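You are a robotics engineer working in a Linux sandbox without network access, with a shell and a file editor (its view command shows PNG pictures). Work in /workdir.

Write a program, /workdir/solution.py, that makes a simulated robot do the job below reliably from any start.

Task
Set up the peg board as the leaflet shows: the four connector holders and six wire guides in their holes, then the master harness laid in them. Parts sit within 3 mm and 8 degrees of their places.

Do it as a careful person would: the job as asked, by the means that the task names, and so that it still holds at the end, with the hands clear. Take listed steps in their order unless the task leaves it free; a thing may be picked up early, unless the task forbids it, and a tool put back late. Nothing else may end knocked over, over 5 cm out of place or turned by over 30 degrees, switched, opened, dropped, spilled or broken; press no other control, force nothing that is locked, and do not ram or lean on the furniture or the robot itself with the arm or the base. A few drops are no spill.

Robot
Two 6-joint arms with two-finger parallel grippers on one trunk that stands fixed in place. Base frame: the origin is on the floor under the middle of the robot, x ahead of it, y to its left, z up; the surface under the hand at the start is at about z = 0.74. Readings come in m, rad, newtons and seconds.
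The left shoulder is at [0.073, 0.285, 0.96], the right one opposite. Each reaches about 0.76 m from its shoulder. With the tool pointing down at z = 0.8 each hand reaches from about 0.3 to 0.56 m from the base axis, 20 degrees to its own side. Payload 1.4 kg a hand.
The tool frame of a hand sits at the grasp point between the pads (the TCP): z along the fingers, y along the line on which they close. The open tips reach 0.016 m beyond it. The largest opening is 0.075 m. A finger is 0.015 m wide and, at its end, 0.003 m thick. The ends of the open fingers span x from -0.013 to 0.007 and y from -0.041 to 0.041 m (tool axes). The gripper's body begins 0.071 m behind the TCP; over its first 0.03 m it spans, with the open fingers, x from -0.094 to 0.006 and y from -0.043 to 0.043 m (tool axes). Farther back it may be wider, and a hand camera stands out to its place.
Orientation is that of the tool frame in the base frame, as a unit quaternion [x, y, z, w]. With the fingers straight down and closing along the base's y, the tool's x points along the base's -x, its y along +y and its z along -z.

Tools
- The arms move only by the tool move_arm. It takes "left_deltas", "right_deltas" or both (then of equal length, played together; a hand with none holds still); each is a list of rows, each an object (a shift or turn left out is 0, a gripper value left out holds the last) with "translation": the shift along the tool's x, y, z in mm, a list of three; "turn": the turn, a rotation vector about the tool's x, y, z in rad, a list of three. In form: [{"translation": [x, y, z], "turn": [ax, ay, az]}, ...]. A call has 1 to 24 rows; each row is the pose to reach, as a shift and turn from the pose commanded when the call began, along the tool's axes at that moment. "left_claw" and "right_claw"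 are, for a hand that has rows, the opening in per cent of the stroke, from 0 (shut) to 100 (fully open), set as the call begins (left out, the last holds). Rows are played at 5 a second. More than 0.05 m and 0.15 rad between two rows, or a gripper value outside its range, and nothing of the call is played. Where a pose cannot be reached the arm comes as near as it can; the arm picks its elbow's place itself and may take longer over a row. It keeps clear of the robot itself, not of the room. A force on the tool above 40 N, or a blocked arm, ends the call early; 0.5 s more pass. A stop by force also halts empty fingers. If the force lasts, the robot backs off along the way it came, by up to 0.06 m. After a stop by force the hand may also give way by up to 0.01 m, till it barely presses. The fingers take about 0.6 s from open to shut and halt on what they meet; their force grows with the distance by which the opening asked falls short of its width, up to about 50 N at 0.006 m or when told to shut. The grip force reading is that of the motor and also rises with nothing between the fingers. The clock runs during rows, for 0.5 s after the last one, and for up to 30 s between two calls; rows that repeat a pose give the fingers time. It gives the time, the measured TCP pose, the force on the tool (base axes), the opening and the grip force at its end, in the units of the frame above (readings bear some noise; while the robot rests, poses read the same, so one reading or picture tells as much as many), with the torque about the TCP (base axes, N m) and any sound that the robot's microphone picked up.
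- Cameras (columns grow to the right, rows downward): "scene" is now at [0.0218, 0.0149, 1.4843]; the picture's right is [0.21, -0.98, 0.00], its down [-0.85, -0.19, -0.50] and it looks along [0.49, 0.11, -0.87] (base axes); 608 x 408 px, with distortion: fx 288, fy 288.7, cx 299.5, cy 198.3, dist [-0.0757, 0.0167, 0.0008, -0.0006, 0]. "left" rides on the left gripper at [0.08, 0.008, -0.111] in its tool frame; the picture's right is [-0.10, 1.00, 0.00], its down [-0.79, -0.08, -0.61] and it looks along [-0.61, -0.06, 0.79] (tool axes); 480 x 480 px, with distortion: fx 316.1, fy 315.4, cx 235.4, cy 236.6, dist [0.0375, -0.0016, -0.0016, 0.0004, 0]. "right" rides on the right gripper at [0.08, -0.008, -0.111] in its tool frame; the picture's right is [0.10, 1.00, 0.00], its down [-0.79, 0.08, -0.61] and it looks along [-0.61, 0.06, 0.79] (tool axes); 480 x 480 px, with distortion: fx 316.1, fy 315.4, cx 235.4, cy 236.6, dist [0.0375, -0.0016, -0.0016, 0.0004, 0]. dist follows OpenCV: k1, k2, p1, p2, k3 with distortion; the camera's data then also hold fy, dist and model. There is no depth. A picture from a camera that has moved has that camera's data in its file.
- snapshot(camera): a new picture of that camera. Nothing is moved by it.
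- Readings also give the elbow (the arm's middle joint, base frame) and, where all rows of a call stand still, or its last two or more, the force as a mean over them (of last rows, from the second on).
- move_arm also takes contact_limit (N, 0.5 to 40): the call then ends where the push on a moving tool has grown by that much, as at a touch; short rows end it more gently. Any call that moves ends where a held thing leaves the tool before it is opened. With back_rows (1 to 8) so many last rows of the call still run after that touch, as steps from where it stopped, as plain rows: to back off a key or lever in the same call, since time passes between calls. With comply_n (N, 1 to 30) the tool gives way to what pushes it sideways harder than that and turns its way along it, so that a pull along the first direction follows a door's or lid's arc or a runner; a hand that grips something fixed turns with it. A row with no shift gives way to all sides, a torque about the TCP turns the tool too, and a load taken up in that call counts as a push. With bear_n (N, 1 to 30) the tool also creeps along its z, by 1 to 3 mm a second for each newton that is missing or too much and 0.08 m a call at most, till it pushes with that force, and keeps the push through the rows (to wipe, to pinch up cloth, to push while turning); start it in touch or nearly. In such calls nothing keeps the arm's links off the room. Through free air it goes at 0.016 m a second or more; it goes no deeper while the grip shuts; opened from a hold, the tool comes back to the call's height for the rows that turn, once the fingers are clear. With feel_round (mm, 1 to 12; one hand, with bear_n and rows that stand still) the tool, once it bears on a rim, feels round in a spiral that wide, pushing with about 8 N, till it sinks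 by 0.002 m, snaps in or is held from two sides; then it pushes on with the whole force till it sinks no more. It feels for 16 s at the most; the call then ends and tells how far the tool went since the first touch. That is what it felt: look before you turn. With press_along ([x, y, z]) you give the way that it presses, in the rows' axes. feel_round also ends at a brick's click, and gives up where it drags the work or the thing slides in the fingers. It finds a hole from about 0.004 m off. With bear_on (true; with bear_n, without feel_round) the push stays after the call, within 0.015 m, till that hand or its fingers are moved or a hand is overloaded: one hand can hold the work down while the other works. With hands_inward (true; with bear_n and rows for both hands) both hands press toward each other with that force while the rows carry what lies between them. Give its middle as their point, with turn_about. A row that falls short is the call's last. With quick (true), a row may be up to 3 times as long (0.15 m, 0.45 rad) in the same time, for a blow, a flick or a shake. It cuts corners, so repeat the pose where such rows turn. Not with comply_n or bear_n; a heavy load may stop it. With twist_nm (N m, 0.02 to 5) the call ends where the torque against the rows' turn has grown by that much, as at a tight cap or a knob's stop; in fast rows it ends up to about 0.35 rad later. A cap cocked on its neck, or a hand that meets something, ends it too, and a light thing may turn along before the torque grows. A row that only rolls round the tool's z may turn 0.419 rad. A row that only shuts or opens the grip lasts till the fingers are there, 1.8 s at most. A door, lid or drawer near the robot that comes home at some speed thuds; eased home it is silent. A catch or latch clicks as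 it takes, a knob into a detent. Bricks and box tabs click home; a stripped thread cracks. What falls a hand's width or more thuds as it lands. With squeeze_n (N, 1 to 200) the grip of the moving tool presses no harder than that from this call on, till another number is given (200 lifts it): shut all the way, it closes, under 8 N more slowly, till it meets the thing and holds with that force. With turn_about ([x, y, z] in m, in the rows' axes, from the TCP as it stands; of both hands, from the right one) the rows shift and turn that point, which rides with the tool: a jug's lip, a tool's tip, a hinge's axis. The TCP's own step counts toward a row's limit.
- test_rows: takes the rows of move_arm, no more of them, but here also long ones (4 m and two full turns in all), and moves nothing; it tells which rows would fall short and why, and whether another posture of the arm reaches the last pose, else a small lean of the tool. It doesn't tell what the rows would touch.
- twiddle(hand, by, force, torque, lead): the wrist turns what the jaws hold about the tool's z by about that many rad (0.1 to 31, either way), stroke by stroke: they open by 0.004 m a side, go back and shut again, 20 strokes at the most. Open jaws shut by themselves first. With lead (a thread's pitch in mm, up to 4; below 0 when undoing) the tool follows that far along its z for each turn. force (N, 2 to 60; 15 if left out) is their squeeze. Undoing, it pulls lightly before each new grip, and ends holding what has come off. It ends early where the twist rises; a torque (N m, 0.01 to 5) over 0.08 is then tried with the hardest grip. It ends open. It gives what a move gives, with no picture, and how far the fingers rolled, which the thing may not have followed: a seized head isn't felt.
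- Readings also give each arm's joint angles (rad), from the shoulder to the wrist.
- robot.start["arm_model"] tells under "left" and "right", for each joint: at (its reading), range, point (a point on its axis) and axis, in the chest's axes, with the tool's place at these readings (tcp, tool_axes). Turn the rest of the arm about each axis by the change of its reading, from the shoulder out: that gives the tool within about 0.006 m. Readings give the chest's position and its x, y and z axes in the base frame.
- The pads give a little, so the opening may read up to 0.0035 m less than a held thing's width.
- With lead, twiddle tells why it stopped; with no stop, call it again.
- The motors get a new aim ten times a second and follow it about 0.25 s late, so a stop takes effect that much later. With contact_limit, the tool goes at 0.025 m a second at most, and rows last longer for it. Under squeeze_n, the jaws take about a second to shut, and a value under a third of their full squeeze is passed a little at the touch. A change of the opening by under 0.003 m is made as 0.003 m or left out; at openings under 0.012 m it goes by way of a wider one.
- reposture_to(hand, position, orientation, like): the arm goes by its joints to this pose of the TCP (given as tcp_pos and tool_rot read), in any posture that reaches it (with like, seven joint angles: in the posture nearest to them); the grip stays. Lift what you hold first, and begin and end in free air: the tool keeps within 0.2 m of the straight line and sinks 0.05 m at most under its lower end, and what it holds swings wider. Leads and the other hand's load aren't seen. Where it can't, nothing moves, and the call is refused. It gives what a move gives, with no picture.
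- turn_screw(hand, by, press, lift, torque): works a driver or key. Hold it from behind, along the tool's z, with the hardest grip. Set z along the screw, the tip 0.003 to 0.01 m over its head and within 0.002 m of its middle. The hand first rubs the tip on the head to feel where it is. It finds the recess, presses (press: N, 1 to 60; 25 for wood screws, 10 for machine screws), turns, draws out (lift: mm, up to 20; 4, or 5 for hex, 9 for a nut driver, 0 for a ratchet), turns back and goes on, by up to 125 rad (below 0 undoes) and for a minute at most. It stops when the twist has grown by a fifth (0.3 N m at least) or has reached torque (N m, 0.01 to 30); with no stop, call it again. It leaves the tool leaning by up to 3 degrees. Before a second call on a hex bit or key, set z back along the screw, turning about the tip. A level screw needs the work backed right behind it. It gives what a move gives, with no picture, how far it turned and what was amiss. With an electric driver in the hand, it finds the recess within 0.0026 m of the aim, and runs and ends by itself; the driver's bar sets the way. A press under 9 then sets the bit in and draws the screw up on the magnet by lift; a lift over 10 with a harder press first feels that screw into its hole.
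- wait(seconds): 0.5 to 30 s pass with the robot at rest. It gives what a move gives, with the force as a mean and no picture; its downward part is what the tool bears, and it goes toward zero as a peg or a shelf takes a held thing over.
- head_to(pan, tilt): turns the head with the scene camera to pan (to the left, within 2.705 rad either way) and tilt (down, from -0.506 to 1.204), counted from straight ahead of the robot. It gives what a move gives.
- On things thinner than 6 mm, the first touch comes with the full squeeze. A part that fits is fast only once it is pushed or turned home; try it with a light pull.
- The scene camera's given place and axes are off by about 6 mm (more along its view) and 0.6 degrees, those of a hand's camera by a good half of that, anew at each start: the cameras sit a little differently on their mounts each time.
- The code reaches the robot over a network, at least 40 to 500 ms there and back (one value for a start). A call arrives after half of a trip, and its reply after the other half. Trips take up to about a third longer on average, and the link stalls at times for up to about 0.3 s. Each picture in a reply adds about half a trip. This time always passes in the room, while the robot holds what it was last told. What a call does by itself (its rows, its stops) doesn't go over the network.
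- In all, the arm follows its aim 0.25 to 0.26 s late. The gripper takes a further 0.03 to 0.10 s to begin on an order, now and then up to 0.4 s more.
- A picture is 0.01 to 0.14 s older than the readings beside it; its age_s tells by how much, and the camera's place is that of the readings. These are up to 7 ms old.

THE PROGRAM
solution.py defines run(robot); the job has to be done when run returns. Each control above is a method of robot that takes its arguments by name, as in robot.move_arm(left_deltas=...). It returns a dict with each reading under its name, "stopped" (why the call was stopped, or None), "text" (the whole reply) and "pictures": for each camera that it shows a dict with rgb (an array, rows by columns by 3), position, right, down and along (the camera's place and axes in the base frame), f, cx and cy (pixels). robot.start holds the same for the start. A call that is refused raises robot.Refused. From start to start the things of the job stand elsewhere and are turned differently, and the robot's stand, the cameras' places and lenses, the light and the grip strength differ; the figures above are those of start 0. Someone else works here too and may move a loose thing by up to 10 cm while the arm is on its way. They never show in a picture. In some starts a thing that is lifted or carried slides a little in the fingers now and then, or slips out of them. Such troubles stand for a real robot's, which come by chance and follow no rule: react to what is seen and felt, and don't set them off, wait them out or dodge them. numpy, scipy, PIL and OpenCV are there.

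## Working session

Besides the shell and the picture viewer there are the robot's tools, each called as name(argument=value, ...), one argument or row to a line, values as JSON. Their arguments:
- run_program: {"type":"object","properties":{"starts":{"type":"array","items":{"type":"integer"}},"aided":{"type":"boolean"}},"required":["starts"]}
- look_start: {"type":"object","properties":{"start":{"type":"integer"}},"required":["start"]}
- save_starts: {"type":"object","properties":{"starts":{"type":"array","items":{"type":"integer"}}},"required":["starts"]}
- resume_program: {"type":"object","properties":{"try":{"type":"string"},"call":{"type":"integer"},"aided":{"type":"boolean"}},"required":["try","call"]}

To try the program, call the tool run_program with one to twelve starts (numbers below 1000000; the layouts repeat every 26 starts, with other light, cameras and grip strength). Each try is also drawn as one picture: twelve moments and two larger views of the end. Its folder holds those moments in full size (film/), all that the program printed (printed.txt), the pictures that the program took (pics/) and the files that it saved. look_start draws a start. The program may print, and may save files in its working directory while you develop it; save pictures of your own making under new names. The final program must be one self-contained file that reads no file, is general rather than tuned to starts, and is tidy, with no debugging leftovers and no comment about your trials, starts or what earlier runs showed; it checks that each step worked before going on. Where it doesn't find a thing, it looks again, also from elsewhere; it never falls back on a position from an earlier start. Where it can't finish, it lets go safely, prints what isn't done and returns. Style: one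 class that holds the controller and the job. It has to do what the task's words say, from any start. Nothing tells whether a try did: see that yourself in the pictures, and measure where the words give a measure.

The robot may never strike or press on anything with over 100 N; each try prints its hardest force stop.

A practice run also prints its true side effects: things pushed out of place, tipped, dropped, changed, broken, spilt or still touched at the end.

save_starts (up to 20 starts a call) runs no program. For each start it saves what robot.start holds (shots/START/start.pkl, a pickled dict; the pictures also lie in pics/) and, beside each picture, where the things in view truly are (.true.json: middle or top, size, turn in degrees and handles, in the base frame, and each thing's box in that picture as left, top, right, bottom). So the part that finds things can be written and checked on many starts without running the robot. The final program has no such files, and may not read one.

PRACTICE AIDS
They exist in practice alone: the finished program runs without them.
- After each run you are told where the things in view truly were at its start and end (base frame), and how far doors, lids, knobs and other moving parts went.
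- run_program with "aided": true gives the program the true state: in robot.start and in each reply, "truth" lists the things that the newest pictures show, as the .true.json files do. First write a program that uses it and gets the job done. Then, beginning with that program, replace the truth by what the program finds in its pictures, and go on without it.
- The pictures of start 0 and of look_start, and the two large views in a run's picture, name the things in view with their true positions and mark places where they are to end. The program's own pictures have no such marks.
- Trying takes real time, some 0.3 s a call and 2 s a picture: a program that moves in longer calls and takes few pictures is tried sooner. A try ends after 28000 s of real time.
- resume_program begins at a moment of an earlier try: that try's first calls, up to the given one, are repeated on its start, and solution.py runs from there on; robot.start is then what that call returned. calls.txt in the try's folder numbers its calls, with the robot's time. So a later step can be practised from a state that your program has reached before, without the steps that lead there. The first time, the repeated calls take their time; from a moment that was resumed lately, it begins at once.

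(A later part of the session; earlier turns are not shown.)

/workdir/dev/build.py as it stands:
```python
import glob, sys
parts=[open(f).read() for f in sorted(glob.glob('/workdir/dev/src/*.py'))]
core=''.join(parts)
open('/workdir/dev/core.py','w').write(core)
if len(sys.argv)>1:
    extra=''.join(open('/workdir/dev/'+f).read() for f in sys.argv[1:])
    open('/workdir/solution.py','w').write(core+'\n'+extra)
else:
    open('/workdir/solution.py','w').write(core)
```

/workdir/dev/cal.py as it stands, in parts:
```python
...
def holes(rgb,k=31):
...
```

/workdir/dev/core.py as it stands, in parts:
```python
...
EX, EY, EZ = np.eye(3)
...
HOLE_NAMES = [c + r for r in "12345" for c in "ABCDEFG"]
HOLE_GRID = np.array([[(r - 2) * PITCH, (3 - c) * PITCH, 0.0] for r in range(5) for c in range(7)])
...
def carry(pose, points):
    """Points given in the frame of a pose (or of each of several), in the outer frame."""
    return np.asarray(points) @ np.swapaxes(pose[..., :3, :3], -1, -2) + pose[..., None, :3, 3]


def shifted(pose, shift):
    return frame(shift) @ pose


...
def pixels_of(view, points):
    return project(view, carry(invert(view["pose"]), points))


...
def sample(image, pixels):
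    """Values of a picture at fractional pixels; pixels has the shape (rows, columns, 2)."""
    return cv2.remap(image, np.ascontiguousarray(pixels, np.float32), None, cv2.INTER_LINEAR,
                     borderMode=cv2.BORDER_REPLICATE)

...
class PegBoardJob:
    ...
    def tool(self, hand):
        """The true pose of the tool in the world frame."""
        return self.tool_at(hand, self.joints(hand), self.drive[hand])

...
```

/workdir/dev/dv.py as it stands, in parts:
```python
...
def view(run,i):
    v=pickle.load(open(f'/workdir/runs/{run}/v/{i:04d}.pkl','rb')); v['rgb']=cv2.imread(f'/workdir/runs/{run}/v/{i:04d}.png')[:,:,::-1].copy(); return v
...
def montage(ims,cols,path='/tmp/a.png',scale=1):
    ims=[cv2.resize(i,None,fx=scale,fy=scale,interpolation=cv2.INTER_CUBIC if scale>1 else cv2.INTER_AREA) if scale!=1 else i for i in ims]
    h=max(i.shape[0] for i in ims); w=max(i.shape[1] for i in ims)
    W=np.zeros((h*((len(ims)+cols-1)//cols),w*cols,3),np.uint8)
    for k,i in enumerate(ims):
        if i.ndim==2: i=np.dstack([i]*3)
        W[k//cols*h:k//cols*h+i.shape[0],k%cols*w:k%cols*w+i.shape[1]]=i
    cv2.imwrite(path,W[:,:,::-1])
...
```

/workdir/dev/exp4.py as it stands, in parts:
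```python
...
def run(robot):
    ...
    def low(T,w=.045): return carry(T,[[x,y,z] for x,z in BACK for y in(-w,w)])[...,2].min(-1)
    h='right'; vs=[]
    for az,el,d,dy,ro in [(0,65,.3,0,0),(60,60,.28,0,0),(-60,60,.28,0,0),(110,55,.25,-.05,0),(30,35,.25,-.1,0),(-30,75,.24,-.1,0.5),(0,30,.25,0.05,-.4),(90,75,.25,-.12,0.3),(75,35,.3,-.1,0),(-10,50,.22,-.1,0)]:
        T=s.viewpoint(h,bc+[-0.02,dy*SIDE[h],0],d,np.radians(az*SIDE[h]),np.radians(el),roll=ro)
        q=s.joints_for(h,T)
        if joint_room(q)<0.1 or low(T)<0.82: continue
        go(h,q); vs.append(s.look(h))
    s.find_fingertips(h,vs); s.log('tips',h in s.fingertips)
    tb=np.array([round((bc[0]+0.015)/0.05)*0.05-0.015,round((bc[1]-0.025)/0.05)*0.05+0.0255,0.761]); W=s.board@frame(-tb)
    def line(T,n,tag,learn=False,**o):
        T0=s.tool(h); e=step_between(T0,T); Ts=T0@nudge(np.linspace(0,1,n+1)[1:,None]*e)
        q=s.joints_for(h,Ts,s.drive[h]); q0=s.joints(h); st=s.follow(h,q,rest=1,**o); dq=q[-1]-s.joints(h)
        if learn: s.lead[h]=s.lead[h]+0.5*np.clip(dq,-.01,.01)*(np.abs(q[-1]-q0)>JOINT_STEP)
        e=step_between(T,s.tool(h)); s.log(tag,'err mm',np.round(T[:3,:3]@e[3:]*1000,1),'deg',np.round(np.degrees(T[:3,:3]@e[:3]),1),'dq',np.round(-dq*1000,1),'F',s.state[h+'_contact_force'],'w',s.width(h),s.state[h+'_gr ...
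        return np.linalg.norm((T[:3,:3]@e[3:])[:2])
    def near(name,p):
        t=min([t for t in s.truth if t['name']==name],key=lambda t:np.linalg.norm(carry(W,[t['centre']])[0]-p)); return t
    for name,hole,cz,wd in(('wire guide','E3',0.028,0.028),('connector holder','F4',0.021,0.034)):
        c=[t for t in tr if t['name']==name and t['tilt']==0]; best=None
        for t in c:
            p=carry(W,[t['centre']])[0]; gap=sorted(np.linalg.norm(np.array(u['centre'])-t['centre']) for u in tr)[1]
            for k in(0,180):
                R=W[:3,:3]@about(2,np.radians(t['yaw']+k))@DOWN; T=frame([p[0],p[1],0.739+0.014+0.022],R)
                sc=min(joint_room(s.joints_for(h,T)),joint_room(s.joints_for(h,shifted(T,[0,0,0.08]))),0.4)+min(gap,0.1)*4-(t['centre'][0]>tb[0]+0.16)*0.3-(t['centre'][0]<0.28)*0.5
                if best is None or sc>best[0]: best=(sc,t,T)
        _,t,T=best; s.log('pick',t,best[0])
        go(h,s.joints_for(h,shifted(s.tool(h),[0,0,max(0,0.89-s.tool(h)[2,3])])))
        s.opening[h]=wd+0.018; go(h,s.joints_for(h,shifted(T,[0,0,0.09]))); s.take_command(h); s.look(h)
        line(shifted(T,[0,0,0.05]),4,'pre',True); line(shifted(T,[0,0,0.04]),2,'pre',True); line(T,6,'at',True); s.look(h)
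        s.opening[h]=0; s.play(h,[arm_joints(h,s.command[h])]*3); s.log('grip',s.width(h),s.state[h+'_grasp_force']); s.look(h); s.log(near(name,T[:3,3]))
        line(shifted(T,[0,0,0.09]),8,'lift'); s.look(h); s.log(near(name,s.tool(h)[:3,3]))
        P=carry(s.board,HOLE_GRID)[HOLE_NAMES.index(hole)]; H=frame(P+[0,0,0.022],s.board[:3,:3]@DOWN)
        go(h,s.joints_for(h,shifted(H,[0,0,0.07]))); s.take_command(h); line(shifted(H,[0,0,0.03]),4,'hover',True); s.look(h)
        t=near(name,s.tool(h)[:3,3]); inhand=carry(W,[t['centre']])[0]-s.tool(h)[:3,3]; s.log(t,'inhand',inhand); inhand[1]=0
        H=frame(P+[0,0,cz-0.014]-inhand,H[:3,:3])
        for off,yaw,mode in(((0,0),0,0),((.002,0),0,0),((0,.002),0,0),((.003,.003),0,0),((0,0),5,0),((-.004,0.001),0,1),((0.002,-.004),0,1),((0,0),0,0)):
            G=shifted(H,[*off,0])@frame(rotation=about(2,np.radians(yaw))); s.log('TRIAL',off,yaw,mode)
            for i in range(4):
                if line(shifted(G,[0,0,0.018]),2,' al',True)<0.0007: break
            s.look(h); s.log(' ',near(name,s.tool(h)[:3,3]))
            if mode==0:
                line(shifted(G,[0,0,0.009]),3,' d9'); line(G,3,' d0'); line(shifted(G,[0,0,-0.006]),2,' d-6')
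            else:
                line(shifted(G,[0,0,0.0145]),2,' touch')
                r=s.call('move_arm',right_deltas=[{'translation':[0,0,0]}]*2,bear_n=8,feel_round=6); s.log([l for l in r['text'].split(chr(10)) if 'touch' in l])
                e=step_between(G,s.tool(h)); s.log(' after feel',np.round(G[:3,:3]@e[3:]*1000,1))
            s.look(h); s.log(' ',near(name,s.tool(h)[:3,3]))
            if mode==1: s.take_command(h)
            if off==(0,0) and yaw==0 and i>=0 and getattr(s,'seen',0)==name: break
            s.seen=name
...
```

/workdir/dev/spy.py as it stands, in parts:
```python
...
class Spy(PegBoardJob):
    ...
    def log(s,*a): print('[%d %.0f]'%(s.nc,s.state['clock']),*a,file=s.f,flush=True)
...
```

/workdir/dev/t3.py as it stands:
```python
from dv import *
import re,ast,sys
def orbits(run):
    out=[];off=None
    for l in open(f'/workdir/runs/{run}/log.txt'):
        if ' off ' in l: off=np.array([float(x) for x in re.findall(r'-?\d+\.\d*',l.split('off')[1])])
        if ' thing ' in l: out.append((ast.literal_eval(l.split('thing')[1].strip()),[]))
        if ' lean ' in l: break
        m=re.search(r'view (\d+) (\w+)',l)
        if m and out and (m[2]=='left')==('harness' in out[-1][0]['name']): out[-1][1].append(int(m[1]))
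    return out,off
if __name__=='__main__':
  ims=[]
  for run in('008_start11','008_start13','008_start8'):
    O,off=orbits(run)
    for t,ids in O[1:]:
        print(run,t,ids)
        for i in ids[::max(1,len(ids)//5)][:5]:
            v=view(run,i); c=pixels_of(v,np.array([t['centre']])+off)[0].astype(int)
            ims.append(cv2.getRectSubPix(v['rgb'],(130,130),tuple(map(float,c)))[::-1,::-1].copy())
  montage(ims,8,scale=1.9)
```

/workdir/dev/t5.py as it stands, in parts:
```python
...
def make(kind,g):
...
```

```bash
cd /workdir/runs; for r in 011_start10 011_start5; do grep -v "view [0-9]" $r/log.txt | sed "s/'size.*'yaw'/yaw/; s/deg \[[^]]*\]//; s/dq \[[^]]*\]//; s/{'name': //; s/ w 0.0[0-9]* .*//; s/'centre': //; s/, 'foot.*]}//; s/'wire guide',//; s/'connector holder',//; s/^\[[0-9 ]*\]//; s/err mm//" | grep -v " al " | tail -n +6 | awk '/TRIAL/{printf "\n"} {printf "%s |", $0}' | tr -s ' ' | cut -c1-620; echo; done
```

```text
 pick [0.354, -0.451, 0.768], yaw: -33.0, 'tilt': 0 0.6276839915321233 | pre [-0.1 0.1 -0.3] F [0.9, 0.6, 2.0] | pre [-1.1 0.5 -1.2] F [0.7, -0.2, 1.2] | at [-0.1 -0.2 0.1] F [0.7, 0.3, 2.4] | grip 0.0274 57.9 | [0.352, -0.454, 0.768], yaw: -33.0, 'tilt': 2 | lift [-1.1 0.3 1.4] F [-0.6, 0.2, -2.4] | [0.351, -0.454, 0.86], yaw: -33.0, 'tilt': 2 | hover [0.1 0.6 2.2] F [-0.9, -0.9, 1.1] | [0.434, -0.074, 0.807], yaw: 0.0, 'tilt': 2 inhand [-0.0009 -0.0003 -0.0082] |
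 TRIAL (0, 0) 0 0 | [0.435, -0.076, 0.792], yaw: 0.0, 'tilt': 1 | d9 [ 1.5 -0.3 4.3] F [1.9, 1.0, 4.0] | d0 [ 1.1 0.3 13.1] F [2.9, 1.3, 9.6] | d-6 [ 1.2 0.3 18.9] F [4.0, 1.0, 11.7] | [0.437, -0.076, 0.789], yaw: 0.0, 'tilt': 2 | up [-1.5 0.2 -3.3] F [3.2, 0.4, -2.4] | up [-1.1 -0.6 -3.4] F [-0.3, -1.4, -3.5] | [0.434, -0.076, 0.796], yaw: 0.0, 'tilt': 1 |
 TRIAL (0.002, 0) 0 0 | [0.437, -0.075, 0.795], yaw: 0.0, 'tilt': 2 | d9 [1.3 1. 4.6] F [-3.7, -1.7, 4.6] | d0 [ 1.5 0.7 13.2] F [-0.1, 0.3, 7.0] | d-6 [ 1.5 0.9 18.7] F [-0.8, -0.8, 9.4] | [0.439, -0.075, 0.789], yaw: 0.0, 'tilt': 2 | up [-1.4 -1. -4.2] F [0.5, -0.3, -1.7] | up [-1.7 -1.2 -4.4] F [0.6, 0.3, -2.4] | [0.436, -0.077, 0.794], yaw: 0.0, 'tilt': 1 |
 TRIAL (0, 0.002) 0 0 | [0.436, -0.073, 0.792], yaw: 0.0, 'tilt': 1 | d9 [1.3 0.8 4.2] F [-0.5, -1.3, 4.7] | d0 [ 1.3 0.9 13.1] F [2.3, 0.0, 9.0] | d-6 [ 1.4 1. 18.9] F [2.5, 0.6, 11.2] | [0.437, -0.072, 0.789], yaw: 0.0, 'tilt': 2 | up [-2.7 -1.4 -5.2] F [0.6, -1.2, -2.2] | up [ 0.3 0.5 -0.3] F [2.5, 2.8, -2.6] | [0.436, -0.073, 0.799], yaw: 0.0, 'tilt': 2 |
 TRIAL (0.003, 0.003) 0 0 | [0.439, -0.072, 0.793], yaw: 0.0, 'tilt': 1 | d9 [1. 0.8 4.7] F [0.2, -0.8, 4.0] | d0 [ 0.9 0.9 13.3] F [1.8, 1.1, 8.6] | d-6 [ 0.7 1.1 19.1] F [1.4, 0.1, 10.9] | [0.44, -0.072, 0.789], yaw: 0.0, 'tilt': 2 | up [-2. -1. -5.2] F [0.6, 0.5, -2.5] | up [-2.8 -0.7 -4.1] F [0.0, -0.2, -3.3] | [0.436, -0.073, 0.795], yaw: 0.0, 'tilt': 1 |
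 TRIAL (0, 0) 5 0 | [0.434, -0.075, 0.793], yaw: -5.0, 'tilt': 1 | d9 [0.9 1.8 5.2] F [-0.6, 0.3, 2.1] | d0 [ 1.1 1.4 13.3] F [-1.1, -0.1, 5.2] | d-6 [ 0.8 1.3 18.9] F [2.4, 1.3, 9.8] | [0.436, -0.074, 0.789], yaw: -5.0, 'tilt': 2 | up [-2.2 -1.3 -2.8] F [0.0, 0.6, -2.9] | up [-1.6 -1.2 -1.2] F [-0.1, 0.4, -3.3] | [0.434, -0.077, 0.798], yaw: -5.0, 'tilt': 1 |
 TRIAL (-0.004, 0.001) 0 1 | [0.432, -0.074, 0.794], yaw: 0.0, 'tilt': 1 | touch [0.7 0.3 2.8] F [-1.1, -0.4, 1.6] | ['the right tool went since the first touch: [-0.0007, -0.0016, -0.0001]'] | after feel [ 0.4 -1.7 12.2] | [0.432, -0.074, 0.789], yaw: 1.0, 'tilt': 4 | up [-0.6 -0.2 0. ] F [0.9, 0.7, -2.3] | up [-0.5 -1.6 2.5] F [-5.7, -4.2, -0.4] | [0.431, -0.076, 0.802], yaw: 0.0, 'tilt': 1 |
 TRIAL (0.002, -0.004) 0 1 | [0.438, -0.079, 0.795], yaw: 0.0, 'tilt': 1 | touch [2.4 1.4 2.4] F [0.0, 1.1, 1.7] | ['the right tool went since the first touch: [-0.0007, -0.0014, 0.0]'] | after feel [ 1. 0. 13.2] | [0.439, -0.079, 0.789], yaw: 0.0, 'tilt': 5 | up [-1.4 -0.7 -4.6] F [1.5, -0.3, -3.3] | up [ 1.4 -1.5 0.7] F [-6.1, -4.1, 0.4] | [0.439, -0.081, 0.8], yaw: 0.0, 'tilt': 1 |
 TRIAL (0, 0) 0 0 | [0.436, -0.074, 0.794], yaw: 0.0, 'tilt': 1 | d9 [0.4 0.1 4.7] F [2.2, 0.6, 6.0] | d0 [ 0.3 0.3 13.3] F [4.0, 2.8, 8.5] | d-6 [ 0.1 0.2 18.7] F [3.3, 0.4, 11.6] | [0.436, -0.075, 0.789], yaw: 0.0, 'tilt': 1 | relax [ 0. 0.3 12.8] F [2.5, 0.8, 8.9] | [0.396, -0.074, 0.769], yaw: -178.0, 'tilt': 90 | away [-1.7 -0.3 -3.6] F [-0.2, 0.7, -2.1] | [0.396, -0.074, 0.769], yaw: -178.0, 'tilt': 90 | pick [0.437, -0.488, 0.761], yaw: 153.0, 'tilt': 0 0.6322992986356066 | pre [-1. -1.3 1.3] F [0.2, -0.6, 2.0] | pre [ 0.2 -0.1 0.1] F [-0.3, 0.5, 2.8] | at [-0.2 0.6 0.2] F [-0.5, 0.6, 1.9] | grip 0.0335 57
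 TRIAL (0, 0) 0 0 | [0.485, -0.124, 0.785], yaw: 180.0, 'tilt': 2 | d9 [-2.4 -0.6 1.6] F [-0.2, 0.8, 2.7] | d0 [-2.6 -0.9 0.8] F [-3.0, -0.2, 3.1] | d-6 [-2.3 -0.9 6.4] F [-8.1, -1.7, 2.4] | [0.482, -0.125, 0.769], yaw: 180.0, 'tilt': 2 | up [-0.8 -0.3 -1.9] F [-0.9, -0.8, -2.6] | up [-3.6 -2. -6.6] F [1.0, 0.8, -3.3] | [0.481, -0.127, 0.785], yaw: 180.0, 'tilt': 1 |
 TRIAL (0.002, 0) 0 0 | [0.487, -0.125, 0.785], yaw: 180.0, 'tilt': 2 | d9 [ 0.4 -0.2 5.1] F [-0.4, 0.5, 6.0] | d0 [ 0.3 0. 13.4] F [5.8, 1.1, 9.3] | d-6 [ 0.1 0.1 18.8] F [6.1, 2.2, 10.5] | [0.487, -0.125, 0.782], yaw: 180.0, 'tilt': 2 | up [-1.3 -0.5 -3.7] F [-0.7, -0.6, -2.2] | up [-1.6 -0.5 -3.6] F [-0.6, -0.2, -2.4] | [0.486, -0.126, 0.788], yaw: -180.0, 'tilt': 1 |
 TRIAL (0, 0.002) 0 0 | [0.485, -0.123, 0.785], yaw: -180.0, 'tilt': 2 | d9 [-1.4 -0.1 4. ] F [5.2, 1.8, 4.7] | d0 [-1.8 -0.4 12.3] F [2.6, 1.1, 7.9] | d-6 [-1.7 -0.4 18.2] F [1.8, 1.8, 8.7] | [0.484, -0.123, 0.782], yaw: -180.0, 'tilt': 2 | up [ 0.7 0.2 -0.9] F [3.0, 1.4, -1.9] | up [-1.8 -1.7 -0.3] F [-0.1, 1.1, -1.8] | [0.483, -0.124, 0.792], yaw: 180.0, 'tilt': 1 |
 TRIAL (0.003, 0.003) 0 0 | [0.488, -0.123, 0.791], yaw: 180.0, 'tilt': 2 | d9 [0. 0.2 4.9] F [0.0, -0.3, 3.8] | d0 [ 0.2 0.2 13.5] F [4.2, 1.2, 8.3] | d-6 [ 0.4 0.3 19.3] F [4.2, 1.3, 10.2] | [0.488, -0.122, 0.782], yaw: 180.0, 'tilt': 2 | up [-2.2 -0.9 -3.8] F [-1.2, 0.0, -1.8] | up [-0.5 -0.2 -0.9] F [0.1, -0.9, -3.1] | [0.487, -0.122, 0.791], yaw: -180.0, 'tilt': 1 |
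 TRIAL (0, 0) 5 0 | [0.485, -0.126, 0.786], yaw: 175.0, 'tilt': 1 | d9 [2.7 1.3 5.2] F [0.9, -0.7, 1.4] | d0 [ 3.1 1.5 13.1] F [2.5, 1.5, 6.7] | d-6 [ 3.1 1.6 18.9] F [3.8, 0.6, 9.4] | [0.488, -0.124, 0.782], yaw: 175.0, 'tilt': 2 | up [-1.3 -0.6 -2.7] F [0.5, 0.0, -2.8] | up [-0.2 -0.1 0.8] F [0.3, 0.3, -1.7] | [0.485, -0.125, 0.793], yaw: 175.0, 'tilt': 1 |
 TRIAL (-0.004, 0.001) 0 1 | [0.482, -0.124, 0.786], yaw: -180.0, 'tilt': 2 | touch [ 1. -0. 2.5] F [-0.9, -0.6, 0.7] | ['the right tool went since the first touch: [-0.0008, -0.0013, -0.0002]'] | after feel [ 2.7 -3.1 12.5] | [0.484, -0.124, 0.782], yaw: -180.0, 'tilt': 5 | up [-0.7 -0.3 -2.5] F [-0.5, -0.2, -2.3] | up [ 1.2 -0.2 4.5] F [-8.2, -3.0, -0.8] | [0.482, -0.125, 0.794], yaw: -180.0, 'tilt': 1 |
 TRIAL (0.002, -0.004) 0 1 | [0.488, -0.129, 0.785], yaw: -180.0, 'tilt': 1 | touch [ 1.1 -0.6 2.1] F [-2.8, -1.4, 3.9] | ['the right tool went since the first touch: [-0.001, -0.0014, 0.0]'] | after feel [ 0.6 -4.6 15.8] | [0.488, -0.13, 0.782], yaw: 180.0, 'tilt': 3 | up [-1.9 -0.6 -5.2] F [0.4, -0.1, -2.7] | up [ 0.9 -0.6 1.1] F [-6.2, -2.8, -0.3] | [0.488, -0.13, 0.791], yaw: -180.0, 'tilt': 1 |
 TRIAL (0, 0) 0 0 | [0.485, -0.125, 0.784], yaw: -180.0, 'tilt': 1 | d9 [1.5 0.6 7.8] F [4.9, 0.5, 6.5] | d0 [ 1.5 0.7 16.4] F [4.4, 1.6, 9.7] | d-6 [ 0.8 0.6 20.5] F [5.0, 1.1, 12.2] | [0.486, -0.125, 0.782], yaw: -180.0, 'tilt': 1 | relax [ 0.9 0.6 14.8] F [2.5, -0.1, 9.7] | [0.486, -0.124, 0.782], yaw: -180.0, 'tilt': 0 | away [2.4 0.6 1.4] F [-6.6, -1.3, -0.3] | [0.486, -0.124, 0.782], yaw: -180.0, 'tilt': 0 |

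 pick [0.389, -0.588, 0.768], yaw: 78.0, 'tilt': 0 0.6342306555513176 | pre [-0.6 0.7 1.6] F [0.8, 0.2, 1.6] | pre [ 0.8 -0.6 1.4] F [1.2, 1.3, 1.2] | at [-0.1 -0.1 0.1] F [-0.6, 0.1, 1.5] | grip 0.0273 57.0 | [0.383, -0.587, 0.768], yaw: 78.0, 'tilt': 0 | lift [-1.3 0.5 -5.7] F [0.3, 0.6, -2.1] | [0.382, -0.586, 0.852], yaw: 78.0, 'tilt': 1 | hover [-0.2 -0.5 -0.1] F [-0.2, -0.3, 2.1] | [0.428, -0.226, 0.806], yaw: 180.0, 'tilt': 0 inhand [-0.0067 -0.0009 -0.0068] |
 TRIAL (0, 0) 0 0 | [0.435, -0.225, 0.792], yaw: -180.0, 'tilt': 0 | d9 [1.2 0.5 4.9] F [0.6, -0.1, 5.2] | d0 [ 1.1 0.9 13.4] F [-0.7, 0.3, 10.2] | d-6 [ 1. 1. 19.] F [0.5, -0.1, 13.1] | [0.436, -0.225, 0.789], yaw: 180.0, 'tilt': 0 | up [-2.1 -0.8 -4.2] F [1.3, 0.6, -2.6] | up [-2.5 -0.1 -3.9] F [0.1, 0.5, -3.0] | [0.433, -0.226, 0.795], yaw: 180.0, 'tilt': 1 |
 TRIAL (0.002, 0) 0 0 | [0.438, -0.225, 0.792], yaw: 180.0, 'tilt': 0 | d9 [-1.3 -0.2 5.1] F [0.9, 0.9, 5.5] | d0 [-1.6 -0.2 13.5] F [0.1, -0.2, 8.8] | d-6 [-1.6 -0.2 19.2] F [1.4, 0.5, 12.7] | [0.435, -0.226, 0.789], yaw: 180.0, 'tilt': 0 | up [-2.9 -1.1 -3.3] F [0.4, 2.0, -3.9] | up [-3.7 -1.3 -2. ] F [0.3, 0.2, -3.4] | [0.433, -0.226, 0.796], yaw: 180.0, 'tilt': 1 |
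 TRIAL (0, 0.002) 0 0 | [0.435, -0.223, 0.793], yaw: 180.0, 'tilt': 0 | d9 [1.1 0.5 5.7] F [-0.8, 0.3, 4.9] | d0 [ 1.2 0.5 13.8] F [2.6, 0.4, 8.8] | d-6 [ 1.1 0.7 19.5] F [1.5, 0.9, 12.0] | [0.436, -0.223, 0.789], yaw: -180.0, 'tilt': 0 | up [-2. -0.5 -3.3] F [0.4, 0.0, -3.0] | up [-0.7 -0.1 -0.7] F [-0.1, -0.9, -2.5] | [0.434, -0.224, 0.798], yaw: 180.0, 'tilt': 0 |
 TRIAL (0.003, 0.003) 0 0 | [0.439, -0.223, 0.795], yaw: 180.0, 'tilt': 1 | d9 [-0.5 -0.3 4.9] F [-1.2, -0.7, 5.0] | d0 [-0.5 -0.4 13.5] F [-0.4, -1.0, 9.2] | d-6 [-0.4 -0.3 19.3] F [0.8, -1.1, 12.9] | [0.438, -0.223, 0.789], yaw: 180.0, 'tilt': 0 | up [-1.7 0.8 -3.4] F [0.7, -0.3, -1.9] | up [-2.4 0.7 -2. ] F [1.3, -0.1, -2.1] | [0.436, -0.222, 0.797], yaw: 180.0, 'tilt': 1 |
 TRIAL (0, 0) 5 0 | [0.436, -0.225, 0.794], yaw: 175.0, 'tilt': 0 | d9 [ 1. -0. 5.4] F [-1.7, 0.0, 4.9] | d0 [ 1.1 -0. 13.9] F [-1.0, -0.4, 8.0] | d-6 [ 1.1 -0. 19.6] F [0.4, 1.0, 11.5] | [0.436, -0.226, 0.789], yaw: 175.0, 'tilt': 0 | up [-3.1 -0.8 -4.3] F [0.1, 0.6, -2.2] | up [-0.2 -0.6 0.3] F [0.9, 0.2, -2.2] | [0.435, -0.226, 0.799], yaw: 175.0, 'tilt': 0 |
 TRIAL (-0.004, 0.001) 0 1 | [0.431, -0.225, 0.793], yaw: 179.0, 'tilt': 0 | touch [1.4 0.7 1.7] F [1.0, -0.7, 0.7] | ['the right tool went since the first touch: [-0.0008, -0.0012, 0.0001]'] | after feel [ 0.9 -3.6 13.1] | [0.432, -0.225, 0.789], yaw: -179.0, 'tilt': 3 | up [-1.5 -0.2 -2.2] F [0.2, -0.1, -2.5] | up [ 0.2 -0.4 2. ] F [-4.9, -1.6, -0.4] | [0.431, -0.225, 0.8], yaw: -180.0, 'tilt': 0 |
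 TRIAL (0.002, -0.004) 0 1 | [0.436, -0.23, 0.793], yaw: 180.0, 'tilt': 0 | touch [ 1. -0.4 1.8] F [-0.7, 0.3, 1.9] | ['the right tool went since the first touch: [-0.0009, -0.0012, 0.0002]'] | after feel [ 0.1 -2. 14. ] | [0.438, -0.231, 0.789], yaw: -180.0, 'tilt': 3 | up [-0.3 -0.2 -3.7] F [-0.2, -0.4, -2.6] | up [ 1.2 -2. 1.4] F [-6.0, -1.9, 0.8] | [0.438, -0.232, 0.8], yaw: 180.0, 'tilt': 0 |
 TRIAL (0, 0) 0 0 | [0.435, -0.225, 0.791], yaw: 180.0, 'tilt': 0 | d9 [-0. 0.5 5.4] F [0.2, 0.0, 6.4] | d0 [-0.1 0.3 13.9] F [0.4, 0.4, 8.5] | d-6 [ 0. 0.4 19.4] F [0.9, 0.4, 11.9] | [0.435, -0.225, 0.789], yaw: 180.0, 'tilt': 0 | relax [-0. 0.5 13.6] F [-0.1, 0.2, 9.4] | [0.393, -0.215, 0.769], yaw: -70.0, 'tilt': 90 | away [-0.5 -0.7 -2.6] F [-0.2, -0.1, -3.3] | [0.393, -0.215, 0.769], yaw: -70.0, 'tilt': 90 | pick [0.447, -0.584, 0.761], yaw: 14.0, 'tilt': 0 0.41874803714415176 | pre [-2.1 2. -2.9] F [3.1, -1.0, 1.4] | pre [-2.1 2. -0.5] F [-1.4, 2.4, 2.0] | at [ 1.1 -0.2 2.4] F [0.2, 0.8, 0.7] | grip 0.0334 
 TRIAL (0, 0) 0 0 | [0.484, -0.275, 0.786], yaw: 0.0, 'tilt': 1 | d9 [0.5 0.4 4.9] F [2.0, 1.6, 3.8] | d0 [ 0.8 0.4 13.5] F [1.4, 1.0, 9.6] | d-6 [ 0.8 0.4 19.2] F [2.2, 1.6, 11.2] | [0.486, -0.275, 0.782], yaw: 0.0, 'tilt': 0 | up [-2. -0.5 -5.6] F [0.2, 1.2, -3.2] | up [-2.8 -0.5 -3.6] F [-0.1, -0.3, -2.2] | [0.483, -0.276, 0.789], yaw: 0.0, 'tilt': 1 |
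 TRIAL (0.002, 0) 0 0 | [0.488, -0.276, 0.787], yaw: 0.0, 'tilt': 0 | d9 [ 1.8 -0. 5. ] F [1.1, 0.4, 5.4] | d0 [ 1.8 -0. 13.6] F [2.9, 0.5, 9.2] | d-6 [ 2.1 -0. 19. ] F [3.4, 0.0, 10.0] | [0.489, -0.276, 0.782], yaw: 0.0, 'tilt': 0 | up [-2.9 -0.2 -5.8] F [0.5, 1.2, -2.6] | up [-3.3 -0.7 -4.2] F [0.7, 1.1, -3.3] | [0.484, -0.276, 0.788], yaw: 0.0, 'tilt': 1 |
 TRIAL (0, 0.002) 0 0 | [0.484, -0.273, 0.785], yaw: 0.0, 'tilt': 0 | d9 [1.2 0.9 5.3] F [-1.9, 0.2, 0.9] | d0 [ 1.4 0.9 13.6] F [0.0, -0.4, 6.8] | d-6 [ 1.4 1. 19.1] F [-1.0, -0.2, 9.0] | [0.487, -0.273, 0.782], yaw: 0.0, 'tilt': 0 | up [ 1.2 -0.1 -2.4] F [-0.2, 0.0, -3.5] | up [ 1. 0.3 -0.7] F [6.7, 1.6, -1.5] | [0.486, -0.273, 0.792], yaw: 0.0, 'tilt': 0 |
 TRIAL (0.003, 0.003) 0 0 | [0.488, -0.273, 0.786], yaw: 0.0, 'tilt': 0 | d9 [ 1.9 -0.3 5. ] F [0.4, -1.7, 5.1] | d0 [ 2. -0.3 13.5] F [0.3, -0.9, 7.8] | d-6 [ 1.8 0.1 19.2] F [-1.5, 0.0, 10.9] | [0.49, -0.273, 0.782], yaw: 0.0, 'tilt': 0 | up [ 0.3 -0. -2.2] F [-0.1, -0.3, -2.3] | up [-0.8 -0.3 -4.2] F [5.0, 0.9, -2.4] | [0.487, -0.273, 0.788], yaw: 0.0, 'tilt': 1 |
 TRIAL (0, 0) 5 0 | [0.486, -0.276, 0.786], yaw: -5.0, 'tilt': 0 | d9 [2.4 0.4 4.8] F [-1.1, -0.1, 2.3] | d0 [ 3.3 0.4 13.3] F [2.9, -0.2, 7.5] | d-6 [ 3.3 0.5 19. ] F [4.6, -0.5, 10.3] | [0.489, -0.276, 0.782], yaw: -5.0, 'tilt': 1 | up [0.6 0.1 0.3] F [2.8, 0.9, -2.0] | up [-1.5 0.2 -1.6] F [-4.0, -0.8, -1.0] | [0.484, -0.276, 0.791], yaw: -5.0, 'tilt': 0 |
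 TRIAL (-0.004, 0.001) 0 1 | [0.481, -0.275, 0.786], yaw: 0.0, 'tilt': 0 | touch [ 1.1 -0.3 1.6] F [1.4, -1.3, 1.4] | ['the right tool went since the first touch: [-0.001, -0.001, -0.0001]'] | after feel [ 2.1 -4.3 12.2] | [0.484, -0.275, 0.782], yaw: 1.0, 'tilt': 3 | up [-1.3 0.1 -1.7] F [0.5, 0.3, -2.9] | up [ 1.2 -1. 4.3] F [-7.1, -1.6, -0.2] | [0.482, -0.276, 0.796], yaw: 0.0, 'tilt': 0 |
 TRIAL (0.002, -0.004) 0 1 | [0.486, -0.28, 0.789], yaw: 0.0, 'tilt': 0 | touch [ 4.1 -0.1 2.7] F [-4.5, 0.5, 1.6] | ['the right tool went since the first touch: [-0.0007, -0.001, -0.0001]'] | after feel [ 5. -2. 13.1] | [0.493, -0.28, 0.782], yaw: -1.0, 'tilt': 3 | up [-0.1 -0.1 -6.1] F [0.5, -0.2, -1.5] | up [ 1.8 -3.1 2.4] F [-7.9, -0.9, 0.7] | [0.489, -0.283, 0.794], yaw: -1.0, 'tilt': 0 |
 TRIAL (0, 0) 0 0 | [0.485, -0.276, 0.785], yaw: 0.0, 'tilt': 0 | d9 [ 1.7 -0. 5.1] F [0.7, -0.7, 5.4] | d0 [ 1.8 0.2 13.6] F [2.5, -0.7, 9.3] | d-6 [ 1.7 0.3 19.2] F [3.9, -1.2, 12.7] | [0.487, -0.276, 0.782], yaw: 0.0, 'tilt': 0 | relax [ 1.6 0. 13.1] F [2.8, -0.8, 10.1] | [0.487, -0.276, 0.782], yaw: 0.0, 'tilt': 0 | away [ 0.6 0.6 -3.7] F [1.1, 0.0, -1.6] | [0.487, -0.276, 0.782], yaw: 0.0, 'tilt': 0 |
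```

```bash
cd /workdir/dev; cat > t11.py <<'EOF'
from t5 import *
G={'g':[5,2,2.5,14,1.1,8,14,14,42,5,6,5,0],'h':[5,2,2.5,14,1.1,18,17,14,28,4,5.5,14,2,17]}
ims=[]
for run,holes in(('011_start10',('E3','F4')),('011_start5',('E3','F4'))):
    L=open(f'/workdir/runs/{run}/log.txt').read().split('\n')
    for k,l in enumerate(L):
        if ' d-6 ' in l or 'after feel' in l:
            i=int(re.search(r'view (\d+)',L[k+1])[1]); v=view(run,i); t=ast.literal_eval(L[k+2][L[k+2].index('{'):])
            kind='g' if 'guide' in t['name'] else 'h'; shape=make(kind,G[kind]); B=v['board']; v['f32']=v['rgb'].astype(np.float32)
            P=carry(B,HOLE_GRID)[HOLE_NAMES.index(holes[kind=='h'])]
            white=np.median(sample(v['f32'],pixels_of(v,carry(B,HOLE_GRID[v['found']]+[.018,.018,0]))[None])[0],0)
            c=pixels_of(v,[P+[0,0,0.005]])[0]
            im=cv2.resize(cv2.getRectSubPix(v['rgb'],(61,61),tuple(map(float,c))),None,fx=4,fy=4,interpolation=cv2.INTER_CUBIC)
            for x in(-.0052,.0052):
                for y in(-.0052,.0052):
                    p=(pixels_of(v,[P+B[:3,:3]@[x,y,0]])[0]-c+30.5)*4-.5; cv2.circle(im,tuple(np.round(p).astype(int)),2,(0,255,255),-1)
            im=im[::-1,::-1].copy(); cv2.putText(im,'%d %s'%(i,np.round(np.array(t['centre'])*1000).astype(int)),(2,14),0,.5,(255,255,255),1); ims.append(im)
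montage(ims,8)
EOF
python3 t11.py
```

```text
(no output)
```

View /tmp/a.png

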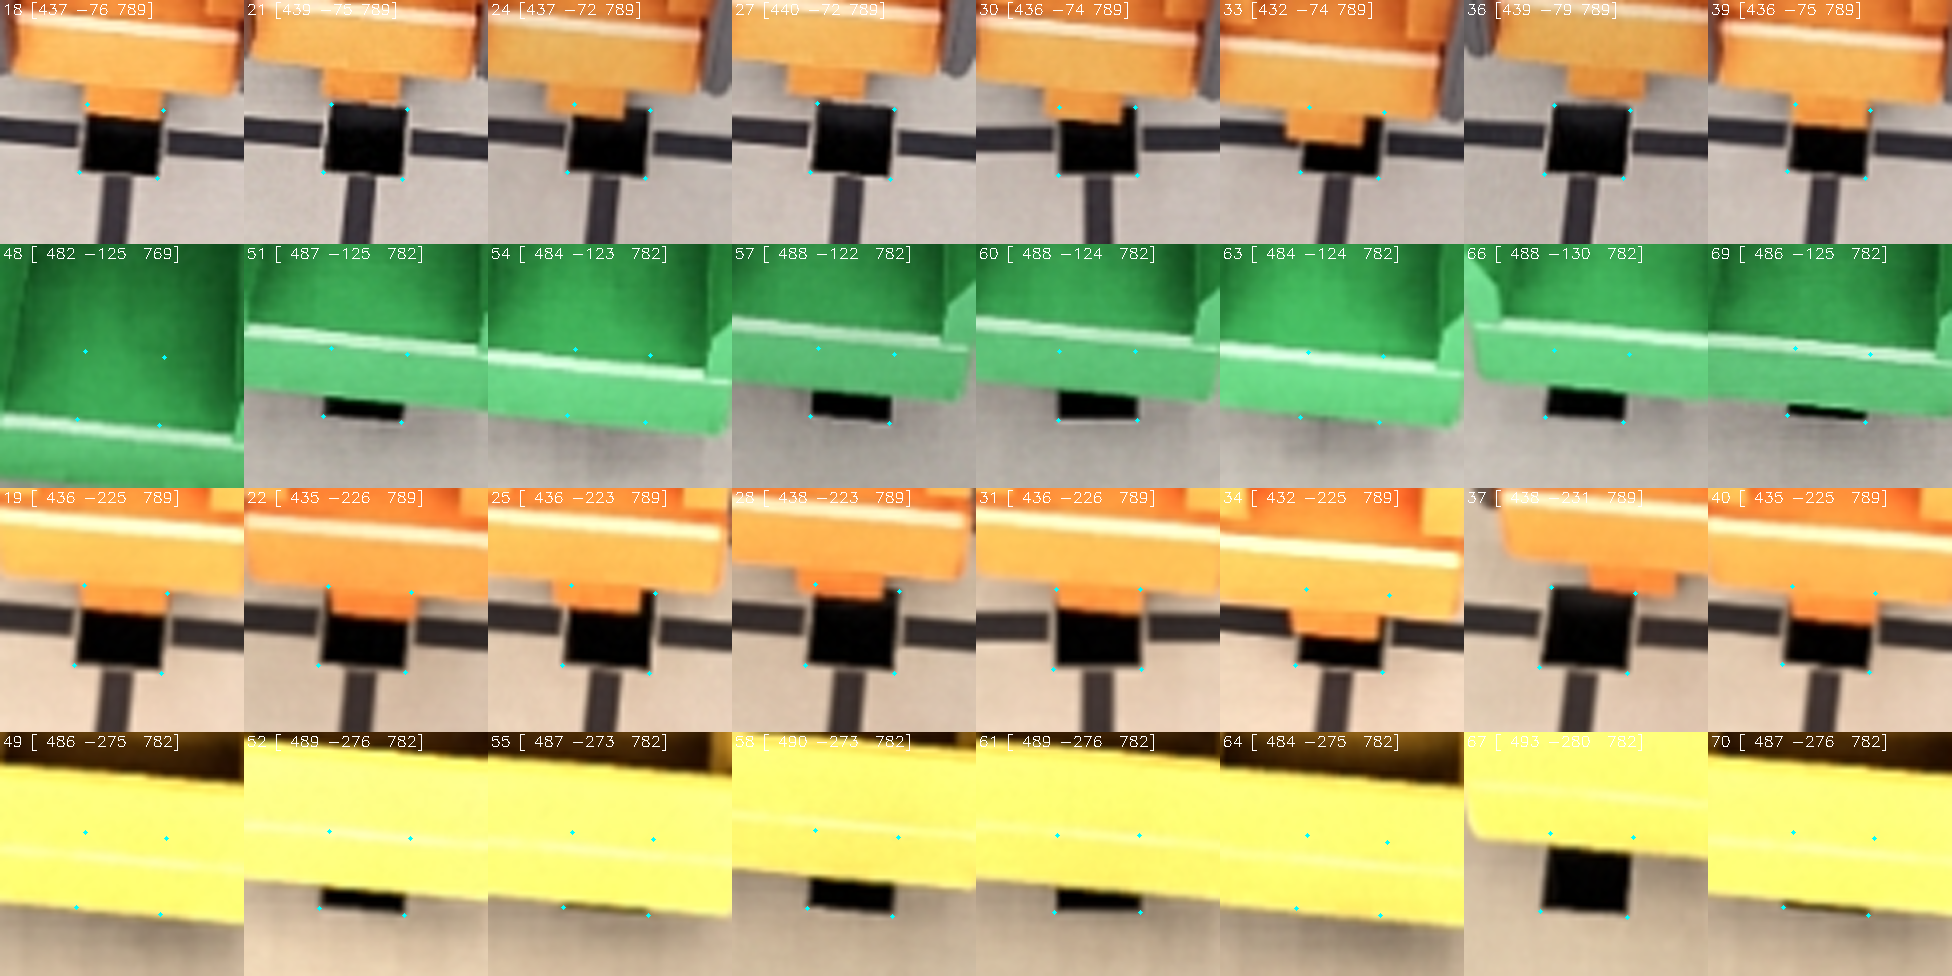

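```bash
cd /workdir/dev; python3 - <<'EOF'
s=open('exp4.py').read()
s=s.replace("round((bc[0]+0.015)/0.05)*0.05-0.015,round((bc[1]-0.025)/0.05)*0.05+0.0255","round((bc[0]+0.02)/0.05)*0.05-0.02,round((bc[1]-0.025)/0.05)*0.05+0.025")
s=s.replace("inhand=carry(W,[t['centre']])[0]-s.tool(h)[:3,3]","inhand=carry(W,[t['centre']])[0]-s.tool(h)[:3,3]+(cz<0.025)*0.002*np.cos(np.radians(t['yaw']))*EX")
s=s.replace("(((0,0),0,0),((.002,0),0,0),((0,.002),0,0),((.003,.003),0,0),((0,0),5,0),((-.004,0.001),0,1),((0.002,-.004),0,1),((0,0),0,0))","(((0,0),0,0),((.001,0),0,0),((0,.0015),0,0),((-.002,0),0,0),((0,0),4,0),((0,0),8,0),((0,-.002),0,0),((-.0015,.0015),0,0),((-.003,0),0,0),((0,0),0,0))")
s=s.replace("line(shifted(G,[0,0,0.009]),3,' d9');","line(shifted(G,[0,0,0.013]),2,' d13'); line(shifted(G,[0,0,0.007]),3,' d7');")
open('exp4.py','w').write(s)
EOF
python3 build.py spy.py exp4.py
```

```text
(no output)
```

run_program(
  starts=[10,5,9],
  aided=true,
)

```text
start 10: the program ran to its end; ended at 340 s after 295 calls; force stops 0; side effects: none; picture: runs/012_start10/film.png
truly, at the start (base frame, m): wire guide middle [0.354, -0.451, 0.768], turned -33.0 degrees; wire guide middle [0.568, -0.238, 0.768], turned 117.0 degrees; wire guide middle [0.634, -0.193, 0.768], turned -88.0 degrees; wire guide middle [0.62, -0.08, 0.768], turned -19.0 degrees; wire guide middle [0.408, -0.433, 0.768], turned 113.0 degrees; wire guide middle [0.704, -0.333, 0.768], turned -109.0 degrees; connector holder middle [0.551, -0.478, 0.761], turned -21.0 degrees; connector holder middle [0.422, -0.227, 0.757], turned -178.0 degrees; connector holder middle [0.633, -0.307, 0.761], turned 129.0 degrees; connector holder middle [0.437, -0.488, 0.761], turned 153.0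 degrees; master harness middle [0.445, 0.374, 0.748], turned 41.0 degrees; wire spool middle [0.32, -0.735, 0.77], turned 0.0 degrees; peg stand middle [0.435, -0.33, 0.75], turned -90.0 degrees
truly, at the end (base frame, m): wire guide middle [0.394, -0.067, 0.769], turned 163.0 degrees; wire guide middle [0.568, -0.238, 0.768], turned 117.0 degrees; wire guide middle [0.634, -0.193, 0.768], turned -88.0 degrees; wire guide middle [0.62, -0.08, 0.768], turned -19.0 degrees; wire guide middle [0.408, -0.433, 0.768], turned 113.0 degrees; wire guide middle [0.704, -0.333, 0.768], turned -109.0 degrees; connector holder middle [0.551, -0.478, 0.761], turned -21.0 degrees; connector holder middle [0.422, -0.227, 0.757], turned -178.0 degrees; connector holder middle [0.633, -0.307, 0.761], turned 129.0 degrees; connector holder middle [0.482, -0.125, 0.768], turned 180.0 degrees; master harness middle [0.445, 0.374, 0.748], turned 41.0 degrees; wire spool middle [0.32, -0.735, 0.77], turned 0.0 degrees; parts bin middle [0.34, 0.725, 0.777], turned -178.0 degrees; peg stand middle [0.435, -0.33, 0.75], turned -90.0 degrees

start 5: the program ran to its end; ended at 459 s after 306 calls; force stops 0; side effects: none; picture: runs/012_start5/film.png
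truly, at the start (base frame, m): wire guide middle [0.276, -0.364, 0.768], turned -158.0 degrees; wire guide middle [0.268, -0.478, 0.768], turned -48.0 degrees; wire guide middle [0.272, -0.209, 0.768], turned -158.0 degrees; wire guide middle [0.389, -0.588, 0.768], turned 78.0 degrees; wire guide middle [0.698, -0.483, 0.768], turned -81.0 degrees; wire guide middle [0.424, -0.642, 0.768], turned -108.0 degrees; connector holder middle [0.624, -0.361, 0.761], turned 90.0 degrees; connector holder middle [0.447, -0.584, 0.761], turned 14.0 degrees; connector holder middle [0.541, -0.666, 0.761], turned -88.0 degrees; connector holder middle [0.673, -0.433, 0.761], turned 44.0 degrees; master harness middle [0.411, 0.234, 0.748], turned -101.0 degrees; peg stand middle [0.435, -0.48, 0.75], turned -90.0 degrees
truly, at the end (base frame, m): wire guide middle [0.276, -0.364, 0.768], turned -158.0 degrees; wire guide middle [0.268, -0.478, 0.768], turned -48.0 degrees; wire guide middle [0.272, -0.209, 0.768], turned -158.0 degrees; wire guide middle [0.469, -0.241, 0.769], turned -13.0 degrees; wire guide middle [0.698, -0.483, 0.768], turned -81.0 degrees; wire guide middle [0.424, -0.642, 0.768], turned -108.0 degrees; connector holder middle [0.624, -0.361, 0.761], turned 90.0 degrees; connector holder middle [0.471, -0.275, 0.775], turned 0.0 degrees; connector holder middle [0.541, -0.666, 0.761], turned -88.0 degrees; connector holder middle [0.673, -0.433, 0.761], turned 44.0 degrees; master harness middle [0.411, 0.234, 0.748], turned -101.0 degrees; parts bin middle [0.34, 0.575, 0.777], turned -178.0 degrees; peg stand middle [0.435, -0.48, 0.75], turned -90.0 degrees

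start 9: the program ran to its end; ended at 345 s after 309 calls; force stops 0; side effects: none; picture: runs/012_start9/film.png
truly, at the start (base frame, m): wire guide middle [0.493, -0.277, 0.768], turned 51.0 degrees; wire guide middle [0.271, -0.203, 0.768], turned 156.0 degrees; wire guide middle [0.611, -0.319, 0.768], turned -7.0 degrees; wire guide middle [0.545, -0.289, 0.768], turned -136.0 degrees; wire guide middle [0.654, -0.266, 0.768], turned -4.0 degrees; wire guide middle [0.71, -0.297, 0.768], turned -173.0 degrees; connector holder middle [0.41, -0.278, 0.761], turned 168.0 degrees; connector holder middle [0.3, -0.286, 0.757], turned 27.0 degrees; connector holder middle [0.647, -0.45, 0.761], turned -90.0 degrees; connector holder middle [0.605, -0.192, 0.761], turned -112.0 degrees; master harness middle [0.393, 0.271, 0.748], turned -103.0 degrees; peg stand middle [0.432, -0.402, 0.75], turned -88.0 degrees
truly, at the end (base frame, m): wire guide middle [0.43, -0.125, 0.775], turned 0.0 degrees; wire guide middle [0.271, -0.203, 0.768], turned 156.0 degrees; wire guide middle [0.611, -0.319, 0.768], turned -7.0 degrees; wire guide middle [0.545, -0.289, 0.768], turned -136.0 degrees; wire guide middle [0.654, -0.266, 0.768], turned -4.0 degrees; wire guide middle [0.71, -0.297, 0.768], turned -173.0 degrees; connector holder middle [0.488, -0.175, 0.776], turned 180.0 degrees; connector holder middle [0.3, -0.286, 0.757], turned 27.0 degrees; connector holder middle [0.647, -0.45, 0.761], turned -90.0 degrees; connector holder middle [0.605, -0.192, 0.761], turned -112.0 degrees; master harness middle [0.393, 0.271, 0.748], turned -103.0 degrees; parts bin middle [0.34, 0.675, 0.777], turned -178.0 degrees; wire spool middle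 [0.32, -0.785, 0.77], turned 0.0 degrees; peg stand middle [0.432, -0.402, 0.75], turned -88.0 degrees
```

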